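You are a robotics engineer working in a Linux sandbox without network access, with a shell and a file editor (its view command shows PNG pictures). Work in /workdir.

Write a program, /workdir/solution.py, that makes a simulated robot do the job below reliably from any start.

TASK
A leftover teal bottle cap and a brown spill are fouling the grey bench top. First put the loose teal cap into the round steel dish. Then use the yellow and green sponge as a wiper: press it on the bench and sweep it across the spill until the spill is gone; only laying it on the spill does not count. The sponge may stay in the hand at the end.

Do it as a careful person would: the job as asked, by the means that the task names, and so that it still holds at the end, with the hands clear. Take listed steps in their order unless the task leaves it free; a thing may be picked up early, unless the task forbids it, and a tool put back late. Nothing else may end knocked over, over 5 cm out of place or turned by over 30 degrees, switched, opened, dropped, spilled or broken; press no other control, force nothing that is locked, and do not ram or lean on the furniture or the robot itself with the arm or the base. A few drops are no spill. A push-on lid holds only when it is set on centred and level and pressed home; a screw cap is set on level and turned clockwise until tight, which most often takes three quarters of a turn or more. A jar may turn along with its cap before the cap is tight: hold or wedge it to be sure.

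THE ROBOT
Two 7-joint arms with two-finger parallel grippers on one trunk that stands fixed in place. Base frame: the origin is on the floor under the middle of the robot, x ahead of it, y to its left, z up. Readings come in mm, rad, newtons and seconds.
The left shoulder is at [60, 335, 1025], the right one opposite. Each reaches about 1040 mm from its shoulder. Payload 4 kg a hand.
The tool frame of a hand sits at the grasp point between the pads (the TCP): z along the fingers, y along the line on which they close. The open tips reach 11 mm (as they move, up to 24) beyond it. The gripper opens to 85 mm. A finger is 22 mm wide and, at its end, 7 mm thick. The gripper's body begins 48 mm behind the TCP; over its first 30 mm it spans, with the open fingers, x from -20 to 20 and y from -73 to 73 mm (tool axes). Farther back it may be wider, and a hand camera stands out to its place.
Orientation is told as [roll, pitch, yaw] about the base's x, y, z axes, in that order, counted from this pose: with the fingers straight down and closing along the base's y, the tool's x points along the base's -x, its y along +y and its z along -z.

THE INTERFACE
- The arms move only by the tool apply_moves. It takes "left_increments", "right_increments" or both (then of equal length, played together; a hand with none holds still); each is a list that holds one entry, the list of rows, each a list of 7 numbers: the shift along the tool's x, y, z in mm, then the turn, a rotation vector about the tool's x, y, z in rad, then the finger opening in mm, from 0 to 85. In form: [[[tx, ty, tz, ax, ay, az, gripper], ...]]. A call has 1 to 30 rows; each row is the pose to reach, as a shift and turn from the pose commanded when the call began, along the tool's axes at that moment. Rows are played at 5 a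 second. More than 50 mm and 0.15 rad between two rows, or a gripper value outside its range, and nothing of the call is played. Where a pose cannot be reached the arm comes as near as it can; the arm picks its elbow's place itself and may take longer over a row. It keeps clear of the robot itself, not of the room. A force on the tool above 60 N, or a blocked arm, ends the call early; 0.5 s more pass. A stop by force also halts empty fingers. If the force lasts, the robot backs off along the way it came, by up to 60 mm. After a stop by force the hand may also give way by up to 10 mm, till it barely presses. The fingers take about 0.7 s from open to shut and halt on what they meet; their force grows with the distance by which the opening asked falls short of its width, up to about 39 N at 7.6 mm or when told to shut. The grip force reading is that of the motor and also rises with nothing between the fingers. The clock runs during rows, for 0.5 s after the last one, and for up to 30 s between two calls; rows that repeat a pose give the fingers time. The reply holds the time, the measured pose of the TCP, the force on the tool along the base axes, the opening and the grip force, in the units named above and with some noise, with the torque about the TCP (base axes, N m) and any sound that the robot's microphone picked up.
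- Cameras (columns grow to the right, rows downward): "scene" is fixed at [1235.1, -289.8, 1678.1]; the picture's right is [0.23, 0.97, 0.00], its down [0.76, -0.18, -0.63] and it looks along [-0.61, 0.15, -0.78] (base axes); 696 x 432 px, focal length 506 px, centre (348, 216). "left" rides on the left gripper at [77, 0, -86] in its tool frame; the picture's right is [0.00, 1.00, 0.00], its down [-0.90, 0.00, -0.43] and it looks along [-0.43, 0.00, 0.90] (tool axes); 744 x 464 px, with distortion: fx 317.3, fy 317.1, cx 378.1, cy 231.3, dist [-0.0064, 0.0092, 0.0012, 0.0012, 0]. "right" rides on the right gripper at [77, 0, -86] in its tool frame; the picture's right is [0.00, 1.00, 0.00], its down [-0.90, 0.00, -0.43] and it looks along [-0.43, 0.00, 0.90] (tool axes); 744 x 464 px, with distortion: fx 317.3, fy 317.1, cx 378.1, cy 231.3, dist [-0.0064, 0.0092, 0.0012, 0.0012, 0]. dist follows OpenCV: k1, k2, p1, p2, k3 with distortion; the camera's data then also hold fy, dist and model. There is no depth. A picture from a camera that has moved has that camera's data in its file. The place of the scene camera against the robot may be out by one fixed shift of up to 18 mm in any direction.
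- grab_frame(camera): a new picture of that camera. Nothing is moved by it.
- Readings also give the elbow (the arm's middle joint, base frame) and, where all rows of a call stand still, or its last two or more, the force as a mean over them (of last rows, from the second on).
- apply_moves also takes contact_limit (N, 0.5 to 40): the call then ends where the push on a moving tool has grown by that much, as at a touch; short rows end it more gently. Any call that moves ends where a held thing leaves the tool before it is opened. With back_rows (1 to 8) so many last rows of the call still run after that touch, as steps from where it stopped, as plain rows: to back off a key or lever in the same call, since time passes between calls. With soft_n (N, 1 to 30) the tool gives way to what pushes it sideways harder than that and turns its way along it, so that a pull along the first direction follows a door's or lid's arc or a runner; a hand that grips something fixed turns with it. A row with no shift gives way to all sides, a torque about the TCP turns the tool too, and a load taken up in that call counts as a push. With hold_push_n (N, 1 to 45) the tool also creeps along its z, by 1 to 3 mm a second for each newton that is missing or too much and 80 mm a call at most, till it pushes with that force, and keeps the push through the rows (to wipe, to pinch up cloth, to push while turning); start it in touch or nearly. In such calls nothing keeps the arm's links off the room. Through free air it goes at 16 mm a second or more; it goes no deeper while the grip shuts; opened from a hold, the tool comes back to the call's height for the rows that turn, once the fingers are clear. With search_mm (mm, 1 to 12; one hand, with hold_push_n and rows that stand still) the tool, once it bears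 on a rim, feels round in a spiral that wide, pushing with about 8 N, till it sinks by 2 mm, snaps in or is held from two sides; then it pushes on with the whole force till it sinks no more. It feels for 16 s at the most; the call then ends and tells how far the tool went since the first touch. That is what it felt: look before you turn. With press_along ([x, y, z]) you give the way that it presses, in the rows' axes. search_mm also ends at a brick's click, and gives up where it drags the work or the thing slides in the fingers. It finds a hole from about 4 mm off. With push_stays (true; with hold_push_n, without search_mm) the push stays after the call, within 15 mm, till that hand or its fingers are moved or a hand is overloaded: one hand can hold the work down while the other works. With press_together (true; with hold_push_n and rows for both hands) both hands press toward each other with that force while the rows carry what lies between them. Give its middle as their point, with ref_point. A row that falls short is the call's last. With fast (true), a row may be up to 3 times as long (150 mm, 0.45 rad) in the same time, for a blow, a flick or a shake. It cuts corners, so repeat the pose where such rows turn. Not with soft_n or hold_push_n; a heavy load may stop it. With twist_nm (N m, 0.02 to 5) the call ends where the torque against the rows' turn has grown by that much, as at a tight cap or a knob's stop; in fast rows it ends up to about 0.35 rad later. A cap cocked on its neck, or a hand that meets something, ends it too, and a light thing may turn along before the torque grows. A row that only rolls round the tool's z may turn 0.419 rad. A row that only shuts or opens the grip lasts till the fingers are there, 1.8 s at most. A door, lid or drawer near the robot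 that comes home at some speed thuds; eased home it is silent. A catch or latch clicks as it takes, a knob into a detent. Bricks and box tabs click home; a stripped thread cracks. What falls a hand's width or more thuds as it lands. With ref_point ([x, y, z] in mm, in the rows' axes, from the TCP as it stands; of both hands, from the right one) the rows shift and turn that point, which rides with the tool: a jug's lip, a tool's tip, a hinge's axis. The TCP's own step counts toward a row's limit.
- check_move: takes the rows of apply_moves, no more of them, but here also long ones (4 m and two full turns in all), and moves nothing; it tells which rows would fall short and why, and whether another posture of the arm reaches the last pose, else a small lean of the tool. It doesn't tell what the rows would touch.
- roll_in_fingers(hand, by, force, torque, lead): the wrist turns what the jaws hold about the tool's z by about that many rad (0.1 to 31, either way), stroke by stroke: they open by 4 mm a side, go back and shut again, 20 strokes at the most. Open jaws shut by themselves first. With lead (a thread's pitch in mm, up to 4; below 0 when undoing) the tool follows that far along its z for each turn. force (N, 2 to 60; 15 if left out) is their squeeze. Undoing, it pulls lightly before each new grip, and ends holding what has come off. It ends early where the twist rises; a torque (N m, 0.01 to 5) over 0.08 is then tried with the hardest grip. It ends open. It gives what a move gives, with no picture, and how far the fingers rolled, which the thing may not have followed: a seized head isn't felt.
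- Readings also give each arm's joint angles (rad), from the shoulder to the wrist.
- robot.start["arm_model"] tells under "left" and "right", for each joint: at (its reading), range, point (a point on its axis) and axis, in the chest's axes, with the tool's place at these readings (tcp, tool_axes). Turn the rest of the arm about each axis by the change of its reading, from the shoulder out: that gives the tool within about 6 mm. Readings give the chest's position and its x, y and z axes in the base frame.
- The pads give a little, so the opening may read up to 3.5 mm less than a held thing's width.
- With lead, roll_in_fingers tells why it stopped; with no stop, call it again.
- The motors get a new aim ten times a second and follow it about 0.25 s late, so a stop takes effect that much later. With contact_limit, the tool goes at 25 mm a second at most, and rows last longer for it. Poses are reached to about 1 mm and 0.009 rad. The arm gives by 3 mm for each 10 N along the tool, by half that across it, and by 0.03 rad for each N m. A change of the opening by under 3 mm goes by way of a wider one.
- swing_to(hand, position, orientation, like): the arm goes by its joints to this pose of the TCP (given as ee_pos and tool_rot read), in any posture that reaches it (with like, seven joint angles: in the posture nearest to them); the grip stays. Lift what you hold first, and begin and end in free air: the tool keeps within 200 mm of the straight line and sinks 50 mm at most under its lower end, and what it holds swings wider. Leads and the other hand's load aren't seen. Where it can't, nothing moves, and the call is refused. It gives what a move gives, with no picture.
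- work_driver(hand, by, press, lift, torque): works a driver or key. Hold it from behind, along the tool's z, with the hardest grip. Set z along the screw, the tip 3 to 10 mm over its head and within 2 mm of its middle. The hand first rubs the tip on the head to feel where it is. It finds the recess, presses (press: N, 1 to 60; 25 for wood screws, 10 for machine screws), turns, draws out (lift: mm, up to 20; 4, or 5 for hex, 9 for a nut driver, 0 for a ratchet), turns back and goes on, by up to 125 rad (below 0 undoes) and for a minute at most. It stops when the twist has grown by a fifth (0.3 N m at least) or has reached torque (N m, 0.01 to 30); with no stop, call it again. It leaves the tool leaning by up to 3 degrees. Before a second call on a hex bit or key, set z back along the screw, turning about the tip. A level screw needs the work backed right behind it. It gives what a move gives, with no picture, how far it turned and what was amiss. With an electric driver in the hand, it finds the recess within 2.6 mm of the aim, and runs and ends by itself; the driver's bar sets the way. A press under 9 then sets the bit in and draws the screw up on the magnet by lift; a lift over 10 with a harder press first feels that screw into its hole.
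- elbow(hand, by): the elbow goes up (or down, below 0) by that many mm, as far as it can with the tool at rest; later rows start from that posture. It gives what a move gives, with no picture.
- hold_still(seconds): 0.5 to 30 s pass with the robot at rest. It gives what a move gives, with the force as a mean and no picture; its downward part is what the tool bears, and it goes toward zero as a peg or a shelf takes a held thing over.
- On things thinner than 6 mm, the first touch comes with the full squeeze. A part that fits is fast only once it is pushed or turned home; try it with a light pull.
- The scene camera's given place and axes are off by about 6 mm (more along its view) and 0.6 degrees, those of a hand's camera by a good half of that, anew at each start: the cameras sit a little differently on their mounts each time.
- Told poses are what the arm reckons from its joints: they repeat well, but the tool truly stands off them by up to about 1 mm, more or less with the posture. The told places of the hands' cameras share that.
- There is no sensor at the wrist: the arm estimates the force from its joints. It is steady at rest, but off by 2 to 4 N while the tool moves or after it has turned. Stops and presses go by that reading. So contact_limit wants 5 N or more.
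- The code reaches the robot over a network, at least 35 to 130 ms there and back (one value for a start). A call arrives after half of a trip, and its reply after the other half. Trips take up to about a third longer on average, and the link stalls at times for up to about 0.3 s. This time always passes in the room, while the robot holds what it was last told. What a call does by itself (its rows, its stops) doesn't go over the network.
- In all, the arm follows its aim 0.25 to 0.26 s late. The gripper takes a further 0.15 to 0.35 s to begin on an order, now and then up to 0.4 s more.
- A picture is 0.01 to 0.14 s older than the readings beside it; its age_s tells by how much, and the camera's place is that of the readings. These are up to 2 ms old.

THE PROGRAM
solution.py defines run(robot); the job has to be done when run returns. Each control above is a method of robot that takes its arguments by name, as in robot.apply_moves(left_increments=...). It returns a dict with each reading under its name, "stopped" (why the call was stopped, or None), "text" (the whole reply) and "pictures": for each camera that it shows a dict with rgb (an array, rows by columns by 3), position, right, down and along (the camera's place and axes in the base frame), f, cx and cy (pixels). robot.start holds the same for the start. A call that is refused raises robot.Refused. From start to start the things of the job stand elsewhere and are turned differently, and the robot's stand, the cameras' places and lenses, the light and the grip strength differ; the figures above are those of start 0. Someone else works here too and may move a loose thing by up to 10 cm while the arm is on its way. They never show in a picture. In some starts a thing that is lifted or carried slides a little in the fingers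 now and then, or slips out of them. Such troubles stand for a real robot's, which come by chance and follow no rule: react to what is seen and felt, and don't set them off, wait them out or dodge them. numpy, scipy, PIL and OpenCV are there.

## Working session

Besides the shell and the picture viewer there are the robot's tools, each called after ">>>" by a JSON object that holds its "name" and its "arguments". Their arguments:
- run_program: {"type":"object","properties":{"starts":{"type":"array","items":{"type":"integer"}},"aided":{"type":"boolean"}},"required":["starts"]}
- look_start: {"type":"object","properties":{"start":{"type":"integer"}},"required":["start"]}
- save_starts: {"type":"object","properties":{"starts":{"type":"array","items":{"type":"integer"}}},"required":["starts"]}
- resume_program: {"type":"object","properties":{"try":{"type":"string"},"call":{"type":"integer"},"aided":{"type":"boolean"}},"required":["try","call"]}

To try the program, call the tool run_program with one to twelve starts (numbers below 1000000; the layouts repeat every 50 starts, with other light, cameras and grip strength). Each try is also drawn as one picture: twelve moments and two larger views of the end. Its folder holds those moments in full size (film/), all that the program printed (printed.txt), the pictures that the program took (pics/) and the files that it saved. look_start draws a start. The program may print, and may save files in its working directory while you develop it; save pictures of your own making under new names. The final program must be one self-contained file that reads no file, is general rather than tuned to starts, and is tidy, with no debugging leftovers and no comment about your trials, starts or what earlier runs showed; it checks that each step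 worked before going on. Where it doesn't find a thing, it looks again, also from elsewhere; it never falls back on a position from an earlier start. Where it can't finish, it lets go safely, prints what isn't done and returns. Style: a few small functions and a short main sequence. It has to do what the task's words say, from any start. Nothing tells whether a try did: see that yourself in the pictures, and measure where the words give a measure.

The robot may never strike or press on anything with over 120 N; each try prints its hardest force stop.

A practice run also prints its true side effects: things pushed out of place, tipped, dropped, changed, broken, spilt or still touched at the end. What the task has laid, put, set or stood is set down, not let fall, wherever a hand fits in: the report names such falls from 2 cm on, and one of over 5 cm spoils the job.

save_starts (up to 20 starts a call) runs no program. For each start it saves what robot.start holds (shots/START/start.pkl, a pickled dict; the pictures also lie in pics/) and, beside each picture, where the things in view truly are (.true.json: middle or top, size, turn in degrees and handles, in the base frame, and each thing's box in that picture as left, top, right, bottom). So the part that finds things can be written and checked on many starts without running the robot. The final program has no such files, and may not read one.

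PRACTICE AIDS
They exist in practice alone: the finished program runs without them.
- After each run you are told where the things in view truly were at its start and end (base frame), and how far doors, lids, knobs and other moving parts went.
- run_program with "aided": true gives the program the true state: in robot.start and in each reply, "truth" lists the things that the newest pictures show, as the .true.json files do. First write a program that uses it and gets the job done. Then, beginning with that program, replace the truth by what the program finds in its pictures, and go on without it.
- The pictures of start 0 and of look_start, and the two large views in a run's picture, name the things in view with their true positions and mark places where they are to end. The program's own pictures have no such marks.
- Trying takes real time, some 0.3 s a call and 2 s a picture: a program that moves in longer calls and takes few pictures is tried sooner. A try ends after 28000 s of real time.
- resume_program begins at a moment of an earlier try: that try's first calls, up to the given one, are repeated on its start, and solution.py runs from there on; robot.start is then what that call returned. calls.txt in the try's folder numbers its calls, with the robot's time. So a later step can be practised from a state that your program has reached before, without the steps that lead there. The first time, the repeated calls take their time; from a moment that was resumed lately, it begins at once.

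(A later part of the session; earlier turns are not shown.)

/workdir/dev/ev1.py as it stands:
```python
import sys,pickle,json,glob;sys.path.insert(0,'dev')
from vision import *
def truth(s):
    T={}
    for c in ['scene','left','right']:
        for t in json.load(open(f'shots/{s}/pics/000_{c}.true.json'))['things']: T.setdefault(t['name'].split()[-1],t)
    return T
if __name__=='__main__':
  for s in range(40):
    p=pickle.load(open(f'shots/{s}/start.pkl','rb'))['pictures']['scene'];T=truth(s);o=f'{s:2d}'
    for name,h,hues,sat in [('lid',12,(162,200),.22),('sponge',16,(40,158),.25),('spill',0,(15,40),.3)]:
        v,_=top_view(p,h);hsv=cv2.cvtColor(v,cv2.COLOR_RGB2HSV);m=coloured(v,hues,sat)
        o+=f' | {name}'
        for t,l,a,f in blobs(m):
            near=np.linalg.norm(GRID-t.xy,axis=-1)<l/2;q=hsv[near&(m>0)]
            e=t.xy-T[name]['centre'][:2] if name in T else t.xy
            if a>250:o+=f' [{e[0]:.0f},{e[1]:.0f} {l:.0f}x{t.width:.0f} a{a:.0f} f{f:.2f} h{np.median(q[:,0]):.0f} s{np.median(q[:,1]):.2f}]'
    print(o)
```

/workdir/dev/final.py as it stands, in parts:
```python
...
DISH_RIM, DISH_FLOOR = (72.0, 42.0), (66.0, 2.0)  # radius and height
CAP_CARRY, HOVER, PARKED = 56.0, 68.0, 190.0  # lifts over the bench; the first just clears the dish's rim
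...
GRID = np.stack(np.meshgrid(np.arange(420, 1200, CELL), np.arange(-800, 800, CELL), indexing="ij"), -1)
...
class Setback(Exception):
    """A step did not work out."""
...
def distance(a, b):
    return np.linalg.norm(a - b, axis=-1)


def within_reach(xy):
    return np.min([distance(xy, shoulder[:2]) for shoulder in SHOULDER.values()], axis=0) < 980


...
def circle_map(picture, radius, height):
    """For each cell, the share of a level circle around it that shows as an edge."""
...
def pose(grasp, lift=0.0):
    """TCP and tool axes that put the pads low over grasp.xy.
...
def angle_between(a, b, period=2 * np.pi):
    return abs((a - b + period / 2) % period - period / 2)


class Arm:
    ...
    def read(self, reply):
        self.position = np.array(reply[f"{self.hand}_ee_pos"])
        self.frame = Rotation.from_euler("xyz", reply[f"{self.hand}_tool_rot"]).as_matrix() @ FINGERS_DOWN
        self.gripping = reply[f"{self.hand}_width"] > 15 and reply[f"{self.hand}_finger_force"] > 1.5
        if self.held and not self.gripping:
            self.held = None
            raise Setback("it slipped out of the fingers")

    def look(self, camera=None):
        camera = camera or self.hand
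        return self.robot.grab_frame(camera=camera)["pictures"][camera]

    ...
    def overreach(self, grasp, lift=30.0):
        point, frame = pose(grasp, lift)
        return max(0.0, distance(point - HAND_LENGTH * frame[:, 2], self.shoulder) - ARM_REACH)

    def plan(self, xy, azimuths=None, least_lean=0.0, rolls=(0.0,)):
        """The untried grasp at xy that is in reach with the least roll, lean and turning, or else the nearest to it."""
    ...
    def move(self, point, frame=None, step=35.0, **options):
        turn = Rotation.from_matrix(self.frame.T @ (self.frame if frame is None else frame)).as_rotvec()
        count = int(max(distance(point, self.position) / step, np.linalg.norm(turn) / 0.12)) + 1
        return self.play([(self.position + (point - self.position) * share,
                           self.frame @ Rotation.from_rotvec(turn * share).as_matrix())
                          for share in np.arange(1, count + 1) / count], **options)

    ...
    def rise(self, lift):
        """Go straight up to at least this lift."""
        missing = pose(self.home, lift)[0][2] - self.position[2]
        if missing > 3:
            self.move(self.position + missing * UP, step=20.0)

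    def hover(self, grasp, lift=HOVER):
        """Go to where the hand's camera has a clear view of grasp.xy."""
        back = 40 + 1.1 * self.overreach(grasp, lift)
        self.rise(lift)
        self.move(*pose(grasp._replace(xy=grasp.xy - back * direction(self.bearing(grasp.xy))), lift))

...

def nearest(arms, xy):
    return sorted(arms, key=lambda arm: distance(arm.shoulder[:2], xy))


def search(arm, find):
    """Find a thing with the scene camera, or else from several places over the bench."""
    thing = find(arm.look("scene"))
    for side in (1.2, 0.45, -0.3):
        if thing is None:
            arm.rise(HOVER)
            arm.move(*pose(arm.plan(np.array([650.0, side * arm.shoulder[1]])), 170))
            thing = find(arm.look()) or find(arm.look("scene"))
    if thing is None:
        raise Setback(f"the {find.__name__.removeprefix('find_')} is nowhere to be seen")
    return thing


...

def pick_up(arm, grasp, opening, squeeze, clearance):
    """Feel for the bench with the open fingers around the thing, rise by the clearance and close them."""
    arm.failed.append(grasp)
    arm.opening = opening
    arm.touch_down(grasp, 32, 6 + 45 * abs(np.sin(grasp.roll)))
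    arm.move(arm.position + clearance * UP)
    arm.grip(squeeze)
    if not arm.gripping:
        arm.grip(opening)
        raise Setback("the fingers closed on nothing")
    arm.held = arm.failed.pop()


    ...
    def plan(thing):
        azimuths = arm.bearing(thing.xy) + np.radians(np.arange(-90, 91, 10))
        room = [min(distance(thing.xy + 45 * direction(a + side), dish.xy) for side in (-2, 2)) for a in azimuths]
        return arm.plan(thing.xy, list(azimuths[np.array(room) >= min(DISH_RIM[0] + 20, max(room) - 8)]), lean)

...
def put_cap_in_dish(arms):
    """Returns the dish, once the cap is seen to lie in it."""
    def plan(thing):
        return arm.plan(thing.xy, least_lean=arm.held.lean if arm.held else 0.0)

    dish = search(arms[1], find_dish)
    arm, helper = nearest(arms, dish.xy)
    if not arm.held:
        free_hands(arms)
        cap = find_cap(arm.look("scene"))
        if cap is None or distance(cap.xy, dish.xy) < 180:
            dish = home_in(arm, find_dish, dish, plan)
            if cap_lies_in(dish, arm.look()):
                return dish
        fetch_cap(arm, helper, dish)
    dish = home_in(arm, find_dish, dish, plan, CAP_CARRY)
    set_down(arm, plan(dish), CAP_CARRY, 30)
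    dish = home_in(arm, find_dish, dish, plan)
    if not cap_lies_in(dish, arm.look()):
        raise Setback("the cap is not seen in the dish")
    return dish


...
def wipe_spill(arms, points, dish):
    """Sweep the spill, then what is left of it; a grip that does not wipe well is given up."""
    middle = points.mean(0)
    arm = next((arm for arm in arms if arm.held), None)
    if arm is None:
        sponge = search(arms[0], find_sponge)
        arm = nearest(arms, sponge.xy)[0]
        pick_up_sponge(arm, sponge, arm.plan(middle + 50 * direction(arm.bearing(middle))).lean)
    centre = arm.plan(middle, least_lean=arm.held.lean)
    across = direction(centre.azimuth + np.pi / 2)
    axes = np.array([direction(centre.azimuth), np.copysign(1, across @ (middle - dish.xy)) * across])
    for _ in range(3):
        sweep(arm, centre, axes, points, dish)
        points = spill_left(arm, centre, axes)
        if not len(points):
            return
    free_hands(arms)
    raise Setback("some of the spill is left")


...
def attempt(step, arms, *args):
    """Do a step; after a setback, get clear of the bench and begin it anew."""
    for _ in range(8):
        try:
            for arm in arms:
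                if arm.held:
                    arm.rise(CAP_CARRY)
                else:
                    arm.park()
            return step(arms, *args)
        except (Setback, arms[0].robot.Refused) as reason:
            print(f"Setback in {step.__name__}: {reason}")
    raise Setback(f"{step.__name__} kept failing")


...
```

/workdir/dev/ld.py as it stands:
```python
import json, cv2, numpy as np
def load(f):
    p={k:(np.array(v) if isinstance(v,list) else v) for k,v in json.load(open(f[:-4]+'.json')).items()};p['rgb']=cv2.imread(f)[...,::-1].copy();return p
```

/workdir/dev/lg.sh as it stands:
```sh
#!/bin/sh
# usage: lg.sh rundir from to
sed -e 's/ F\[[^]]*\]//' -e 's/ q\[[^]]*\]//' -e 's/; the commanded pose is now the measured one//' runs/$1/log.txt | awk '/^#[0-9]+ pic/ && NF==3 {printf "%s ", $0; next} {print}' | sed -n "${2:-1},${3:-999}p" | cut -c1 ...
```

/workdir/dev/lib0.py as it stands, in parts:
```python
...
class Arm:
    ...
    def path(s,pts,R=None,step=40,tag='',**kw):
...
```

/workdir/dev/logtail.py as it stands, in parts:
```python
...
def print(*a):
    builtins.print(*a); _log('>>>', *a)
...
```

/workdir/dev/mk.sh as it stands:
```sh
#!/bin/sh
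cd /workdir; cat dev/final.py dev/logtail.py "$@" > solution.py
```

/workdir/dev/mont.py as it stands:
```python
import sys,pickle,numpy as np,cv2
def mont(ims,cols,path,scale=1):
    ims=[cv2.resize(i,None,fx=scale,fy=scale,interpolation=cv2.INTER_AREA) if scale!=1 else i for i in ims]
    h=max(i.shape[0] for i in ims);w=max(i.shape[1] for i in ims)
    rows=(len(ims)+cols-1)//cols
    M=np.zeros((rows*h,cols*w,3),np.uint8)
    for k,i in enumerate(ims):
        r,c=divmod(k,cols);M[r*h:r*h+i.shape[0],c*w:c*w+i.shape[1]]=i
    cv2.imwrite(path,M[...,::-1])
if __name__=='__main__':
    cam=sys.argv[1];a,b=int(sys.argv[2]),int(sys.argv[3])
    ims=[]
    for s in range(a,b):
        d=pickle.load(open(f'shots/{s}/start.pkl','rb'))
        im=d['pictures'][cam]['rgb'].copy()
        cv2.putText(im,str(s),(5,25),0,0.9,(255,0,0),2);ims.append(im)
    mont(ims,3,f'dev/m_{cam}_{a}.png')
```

View /workdir/runs/008_start7/film.png

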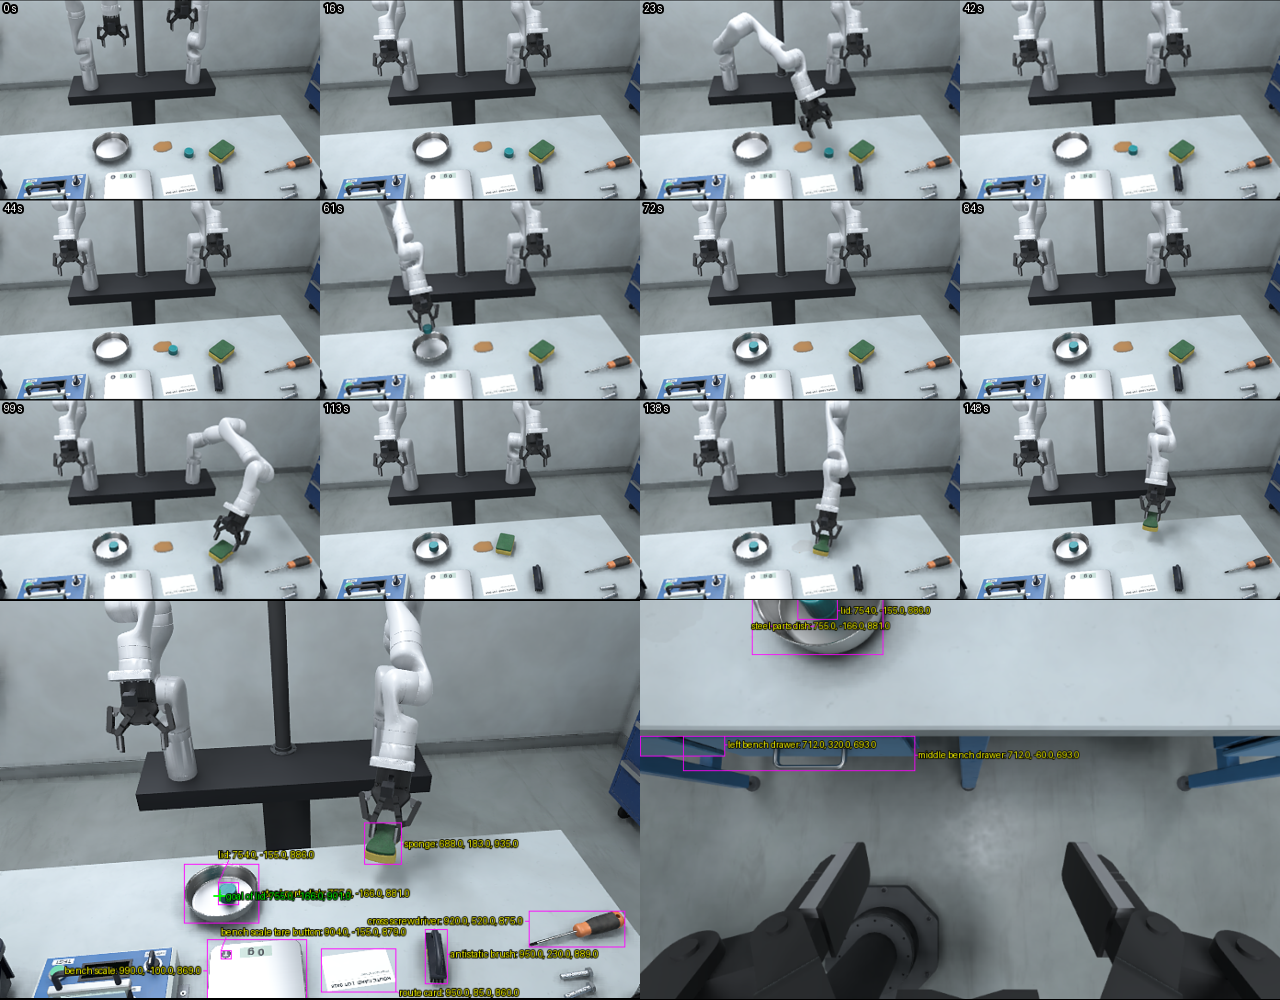

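```bash
cd /workdir && for s in 21 11; do echo "== $s"; sh dev/lg.sh 008_start$s 3 34 | cut -c1-150; done
```

```text
== 21
#2 t16.2 r [462.6, -335.2, 1078.2] az0 tilt30 w85.1 f0.0 
#3 t19.2 l [766.1, 115.0, 956.1] az-17 tilt30 w85.1 f0.1 
#4 t20.4 l [802.5, 102.4, 920.8] az-18 tilt30 w64.3 f0.1 
#5 t23.2 l [803.4, 103.0, 881.5] az-18 tilt30 w64.3 f0.4 ['cont'] TOUCH
#6 t24.0 l [802.8, 102.4, 889.4] az-18 tilt30 w64.3 f0.0 
#7 t25.8 l [802.9, 102.5, 889.3] az-18 tilt30 w39.2 f29.5 
#8 t27.2 l [803.0, 103.0, 955.5] az-18 tilt30 w39.2 f29.2  TRUE lid [810.0, 100.0, 938.0] 0
#9 t28.9 l [878.0, 147.8, 956.2] az-13 tilt30 w39.2 f29.5  TRUE lid [885.0, 145.0, 939.0] 0
#10 t32.9 l [878.2, 145.9, 889.4] az-13 tilt30 w39.2 f29.5 ['cont'] TOUCH TRUE lid [886.0, 144.0, 872.0] 0
#11 t34.5 l [878.2, 145.9, 889.4] az-13 tilt30 w62.4 f0.1 
#12 t36.6 l [877.5, 146.4, 956.6] az-13 tilt30 w62.4 f0.0 
#13 t38.5 l [877.5, 146.4, 956.6] az-13 tilt30 w85.1 f0.1 
#14 t42.1 l [463.0, 332.6, 1080.1] az0 tilt30 w85.1 f0.0 
PROGRAM BEGINS
#15 t43.0 l [462.6, 335.2, 1078.8] az0 tilt30 w85.1 f0.0 
#16 t44.0 r [462.6, -335.0, 1078.2] az0 tilt30 w85.1 f0.0 
#17 pic scene     find_dish ([741.0, -323.0], 0, 0)
#18 pic scene     find_cap ([880.1, 170.7], 0, 0)
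#19 pic scene     find_cap ([880.3, 170.7], 0, 0)
#20 t50.2 r [821.8, 133.8, 957.1] az32 tilt48 w85.1 f0.0 
#21 pic right     find_cap ([890.0, 142.3], 0, 0)
#22 t51.7 r [834.4, 110.0, 955.6] az30 tilt48 w85.1 f0.0 
#23 pic right     find_cap ([890.3, 142.6], 0, 0)
#24 t53.5 r [878.1, 136.0, 920.8] az30 tilt48 w64.3 f0.1 
#25 t56.7 r [878.0, 135.1, 880.1] az30 tilt48 w64.3 f0.1 ['cont'] TOUCH
#26 t57.5 r [877.3, 135.2, 888.0] az30 tilt48 w64.3 f0.0 
#27 t59.4 r [877.5, 135.5, 888.3] az30 tilt48 w39.7 f30.0  TRUE lid [888.0, 141.0, 872.0] 0
#28 t61.3 r [877.6, 135.2, 944.6] az30 tilt48 w39.7 f30.2  TRUE lid [888.0, 141.0, 928.0] 0
#29 t65.8 r [685.3, -322.2, 942.1] az1 tilt48 w39.7 f29.6  TRUE lid [697.0, -322.0, 926.0] 0
#30 pic right TRUE lid [697.0, -323.0, 926.0] 0
    find_dish ([751.5, -338.0], 0, 0)
#31 t67.7 r [697.0, -337.6, 944.2] az-0 tilt48 w39.7 f29.8  TRUE lid [709.0, -338.0, 928.0] 0
== 11
#2 t15.9 r [462.5, -334.8, 1077.8] az0 tilt30 w85.0 f0.0 
#3 t19.8 r [766.5, 72.8, 957.3] az30 tilt43 w85.0 f0.0 
#4 t20.9 r [799.2, 95.0, 920.9] az30 tilt43 w64.4 f0.1 
#5 t23.8 r [800.0, 94.0, 881.2] az30 tilt43 w64.4 f0.2 ['cont'] TOUCH
#6 t24.5 r [799.5, 93.5, 889.1] az30 tilt43 w64.4 f0.0 
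#7 t26.1 r [799.4, 93.7, 888.7] az30 tilt43 w39.2 f23.4  TRUE lid [810.0, 99.0, 872.0] 0
#8 t27.4 r [799.7, 93.3, 956.9] az30 tilt43 w39.2 f22.5  TRUE lid [810.0, 99.0, 940.0] 0
#9 t31.1 r [696.9, -178.7, 955.8] az80 tilt43 w39.2 f22.7  TRUE lid [699.0, -167.0, 939.0] 0
#10 t34.6 r [697.2, -176.4, 901.0] az80 tilt43 w39.2 f22.8 ['cont'] TOUCH TRUE lid [699.0, -165.0, 884.0] 0
#11 t36.3 r [696.8, -178.0, 900.5] az80 tilt43 w62.3 f0.0  TRUE lid [703.0, -165.0, 872.0] 0 TRUE steel [682.0, -264.0, 881.0] 0
#12 t37.5 r [696.9, -178.7, 956.7] az80 tilt43 w62.3 f0.0 
#13 t39.1 r [697.0, -178.3, 956.4] az80 tilt43 w85.0 f0.1 
#14 t42.0 r [462.5, -335.4, 1077.4] az-0 tilt30 w85.0 f0.1 
PROGRAM BEGINS
#15 t42.9 l [462.0, 334.8, 1078.0] az-0 tilt30 w85.0 f0.0 
#16 t46.6 r [462.5, -334.5, 1077.6] az0 tilt30 w85.0 f0.0 
#17 pic scene     find_dish ([672.0, -279.5], 0, 0)
#18 pic scene     find_cap ([696.6, -179.6], 0, 0)
#19 t50.0 r [624.2, -284.2, 955.8] az5 tilt30 w85.0 f0.2 
#20 pic right     find_dish ([678.0, -264.5], 0, 0)
#21 t51.7 r [631.1, -270.3, 956.3] az7 tilt30 w85.0 f0.1 
#22 pic right     find_dish ([678.0, -264.5], 0, 0)
#23 pic right #24 pic scene     find_cap ([696.7, -179.6], 0, 0)
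#25 t56.4 r [653.9, -182.1, 955.8] az-66 tilt30 w85.0 f0.0 
#26 pic right     find_cap ([703.2, -158.4], 0, 0)
#27 t57.7 r [660.7, -163.7, 956.3] az-54 tilt30 w85.0 f0.0 
#28 pic right     find_cap ([701.8, -159.5], 0, 0)
#29 t59.4 r [697.6, -153.0, 919.8] az-55 tilt30 w64.4 f0.1 
#30 t62.2 r [698.3, -152.6, 880.9] az-55 tilt30 w64.4 f0.5 ['cont'] TOUCH
#31 t63.0 r [697.5, -153.0, 888.3] az-55 tilt30 w64.4 f0.1 
#32 t64.7 r [697.5, -152.9, 888.3] az-55 tilt30 w39.5 f22.6  TRUE lid [705.0, -164.0, 872.0] 0
#33 t65.9 r [697.4, -153.4, 944.3] az-55 tilt30 w39.5 f22.8  TRUE lid [705.0, -165.0, 928.0] 0
```

```bash
cd /workdir && python - <<'E'
import sys,glob; sys.path.insert(0,'dev')
import cv2,numpy as np
from mont import mont
ims=[]
for s,n in ((21,1),(11,3),(24,1),(27,-4),(27,-2),(8,-3),(8,-2),(8,-1),(5,3)):
    hd=sorted(f for f in glob.glob(f'runs/008_start{s}/pics/*.png') if 'scene' not in f and '000_' not in f)
    im=cv2.imread(hd[n])[...,::-1].copy(); cv2.putText(im,f'{s} {hd[n][-13:]}',(5,25),0,0.9,(255,0,0),2); ims.append(im)
mont(ims,3,'dev/t.png',0.6)
E
```

```text
(no output)
```

View /workdir/dev/t.png

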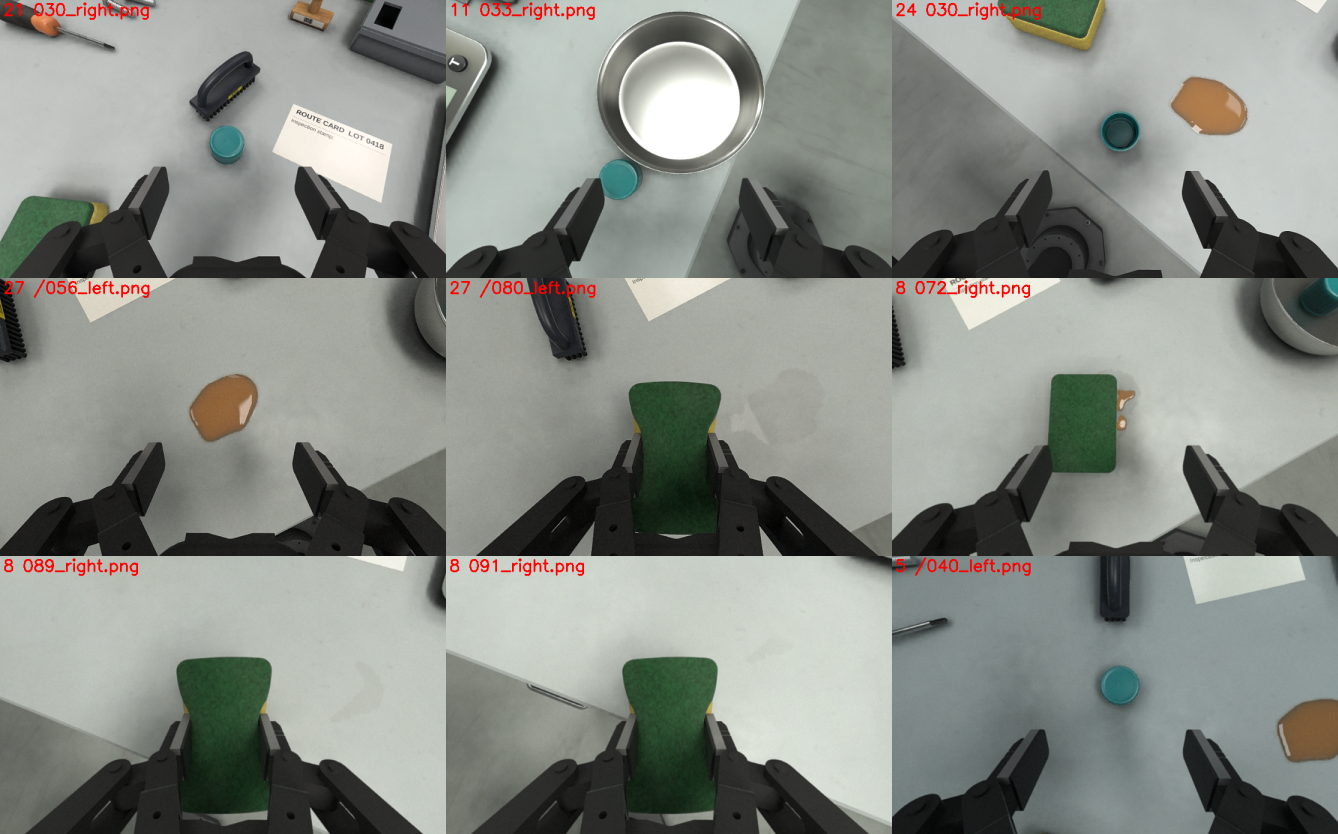

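```bash
cd /workdir && cat > dev/evdish.py <<'E'
import sys,glob,pickle,re; sys.path.insert(0,'dev')
from final import *
from ld import load
from ev1 import truth
from multiprocessing import Pool
def st(f):
    s=int(re.search(r'start(\d+)',f).group(1)); d=np.array(truth(s%50)['dish']['centre'][:2]); p=load(f)
    sc=np.sqrt(circle_map(p,*DISH_RIM)*circle_map(p,*DISH_FLOOR))*within_reach(GRID)
    near=distance(GRID,d)<(110 if 'scene' in f or s in (15,9) else 25)
    t=sc*near; o=sc*~near
    return f,float(t.max()),float(o.max()),np.round(GRID.reshape(-1,2)[o.argmax()]-d).tolist(),float(distance(p['position'][:2],d))
fs=[f for f in sorted(glob.glob('runs/00[78]*/pics/*.png')) if 'scene' not in f and '000_' not in f]
print(len(fs))
with Pool() as P: R=P.map(st,fs)
print('top false');  [print(r[0][5:],round(r[1],2),round(r[2],2),r[3]) for r in sorted(R,key=lambda r:-r[2])[:12]]
print('low true near'); [print(r[0][5:],round(r[1],2),round(r[2],2),round(r[4])) for r in sorted([r for r in R if r[4]<110],key=lambda r:r[1])[:8]]
E
time python dev/evdish.py
```

```text
226
top false
007_start30/pics/028_right.png 0.64 0.34 [18.0, -19.0]
007_start16/pics/035_right.png 0.74 0.34 [-16.0, -19.0]
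007_start16/pics/036_right.png 0.74 0.34 [-16.0, -19.0]
007_start30/pics/029_right.png 0.64 0.33 [18.0, -19.0]
007_start23/pics/030_right.png 0.7 0.33 [24.0, -9.0]
008_start21/pics/049_right.png 0.65 0.33 [23.0, -10.0]
007_start4/pics/031_right.png 0.36 0.33 [10.0, 24.0]
007_start39/pics/040_left.png 0.32 0.32 [7.0, 28.0]
007_start4/pics/033_right.png 0.35 0.32 [10.0, 24.0]
007_start23/pics/031_right.png 0.7 0.32 [24.0, -9.0]
008_start21/pics/048_right.png 0.66 0.32 [23.0, -18.0]
007_start37/pics/030_right.png 0.7 0.32 [26.0, -8.0]
low true near
007_start39/pics/021_right.png 0.41 0.21 55
007_start15/pics/021_right.png 0.42 0.15 55
008_start8/pics/021_right.png 0.43 0.21 62
007_start39/pics/023_right.png 0.44 0.19 42
008_start21/pics/039_right.png 0.47 0.21 76
008_start21/pics/041_right.png 0.47 0.17 64
007_start39/pics/030_right.png 0.48 0.26 30
008_start7/pics/041_right.png 0.48 0.21 50
real	1m22.593s
user	2m1.811s
sys	0m31.654s
```

```bash
cd /workdir && sed -i "s/(110 if 'scene' in f or s in (15,9) else 25)/110/; s/\[:12\]/[:6]/; s/\[:8\]/[:0]/" dev/evdish.py && python dev/evdish.py
```

```text
226
top false
008_start11/pics/070_left.png 0.0 0.25 [-144.0, 501.0]
008_start9/pics/058_left.png 0.0 0.24 [61.0, 686.0]
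007_start4/pics/085_left.png 0.18 0.24 [-0.0, 176.0]
008_start9/pics/045_left.png 0.0 0.24 [61.0, 686.0]
007_start30/pics/065_left.png 0.0 0.23 [-72.0, 446.0]
008_start8/pics/048_left.png 0.0 0.22 [-71.0, 774.0]
low true near
```

```bash
cd /workdir && python - <<'E'
s=open('dev/final.py').read()
def rep(a,b):
    global s
    assert s.count(a)==1,(s.count(a),a)
    s=s.replace(a,b)
def between(a,b,new):
    global s
    i=s.index(a); j=s.index(b,i) if b else len(s)
    s=s[:i]+new+s[j:]
between('def nearest(arms, xy):','def pick_up(','''def sightings(arm, find):
    """Yield the thing as the scene camera sees it, then as the hand's does from several places over the bench."""
    for side in (None, 1.2, 0.45, -0.3, None):
        if side:
            arm.rise(HOVER)
            arm.move(*pose(arm.plan(np.array([650.0, side * arm.shoulder[1]])), 170))
        if thing := find(arm.look(arm.hand if side else "scene")):
            yield thing
    raise Setback(f"the {find.__name__.removeprefix('find_')} is nowhere to be seen")


def search(arm, find):
    return next(sightings(arm, find))


def home_in(arm, find, thing, plan, lift=HOVER):
    """Hover by the thing, following it if it has moved, till the hand's camera confirms its place."""
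    elsewhere = sightings(arm, find)
    for tolerance in (10, 10, 20, 30, 45, 45):
        arm.hover(plan(thing), lift)
        seen = find(arm.look(arm.hand))
        if seen and distance(seen.xy, thing.xy) + 60 * angle_between(seen.heading, thing.heading, np.pi) < tolerance:
            return seen
        thing = seen or next(elsewhere)
    raise Setback("the hand's camera does not confirm the place")


''')
s=s.replace('arm.look(arm.hand if side else "scene")','arm.look() if side else arm.look("scene")').replace('arm.look(arm.hand)','arm.look()')
rep('    arm, helper = nearest(arms, dish.xy)\n','    arm, helper = sorted(arms, key=lambda arm: distance(arm.shoulder[:2], dish.xy))\n')
rep('        arm = nearest(arms, sponge.xy)[0]\n','        arm = min(arms, key=lambda arm: arm.overreach(arm.plan(sponge.xy)))\n')
rep('    for _ in range(8):\n','    for _ in range(12):\n')
open('dev/final.py','w').write(s)
E
sh dev/mk.sh; python -c "import solution"; sed -n '/handling things/,/def pick_up(/p' dev/final.py
```

```text
# ---------------------------------------------------------------- handling things

def sightings(arm, find):
    """Yield the thing as the scene camera sees it, then as the hand's does from several places over the bench."""
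    for side in (None, 1.2, 0.45, -0.3, None):
        if side:
            arm.rise(HOVER)
            arm.move(*pose(arm.plan(np.array([650.0, side * arm.shoulder[1]])), 170))
        if thing := find(arm.look() if side else arm.look("scene")):
            yield thing
    raise Setback(f"the {find.__name__.removeprefix('find_')} is nowhere to be seen")


def search(arm, find):
    return next(sightings(arm, find))


def home_in(arm, find, thing, plan, lift=HOVER):
    """Hover by the thing, following it if it has moved, till the hand's camera confirms its place."""
    elsewhere = sightings(arm, find)
    for tolerance in (10, 10, 20, 30, 45, 45):
        arm.hover(plan(thing), lift)
        seen = find(arm.look())
        if seen and distance(seen.xy, thing.xy) + 60 * angle_between(seen.heading, thing.heading, np.pi) < tolerance:
            return seen
        thing = seen or next(elsewhere)
    raise Setback("the hand's camera does not confirm the place")


def pick_up(arm, grasp, opening, squeeze, clearance):
```

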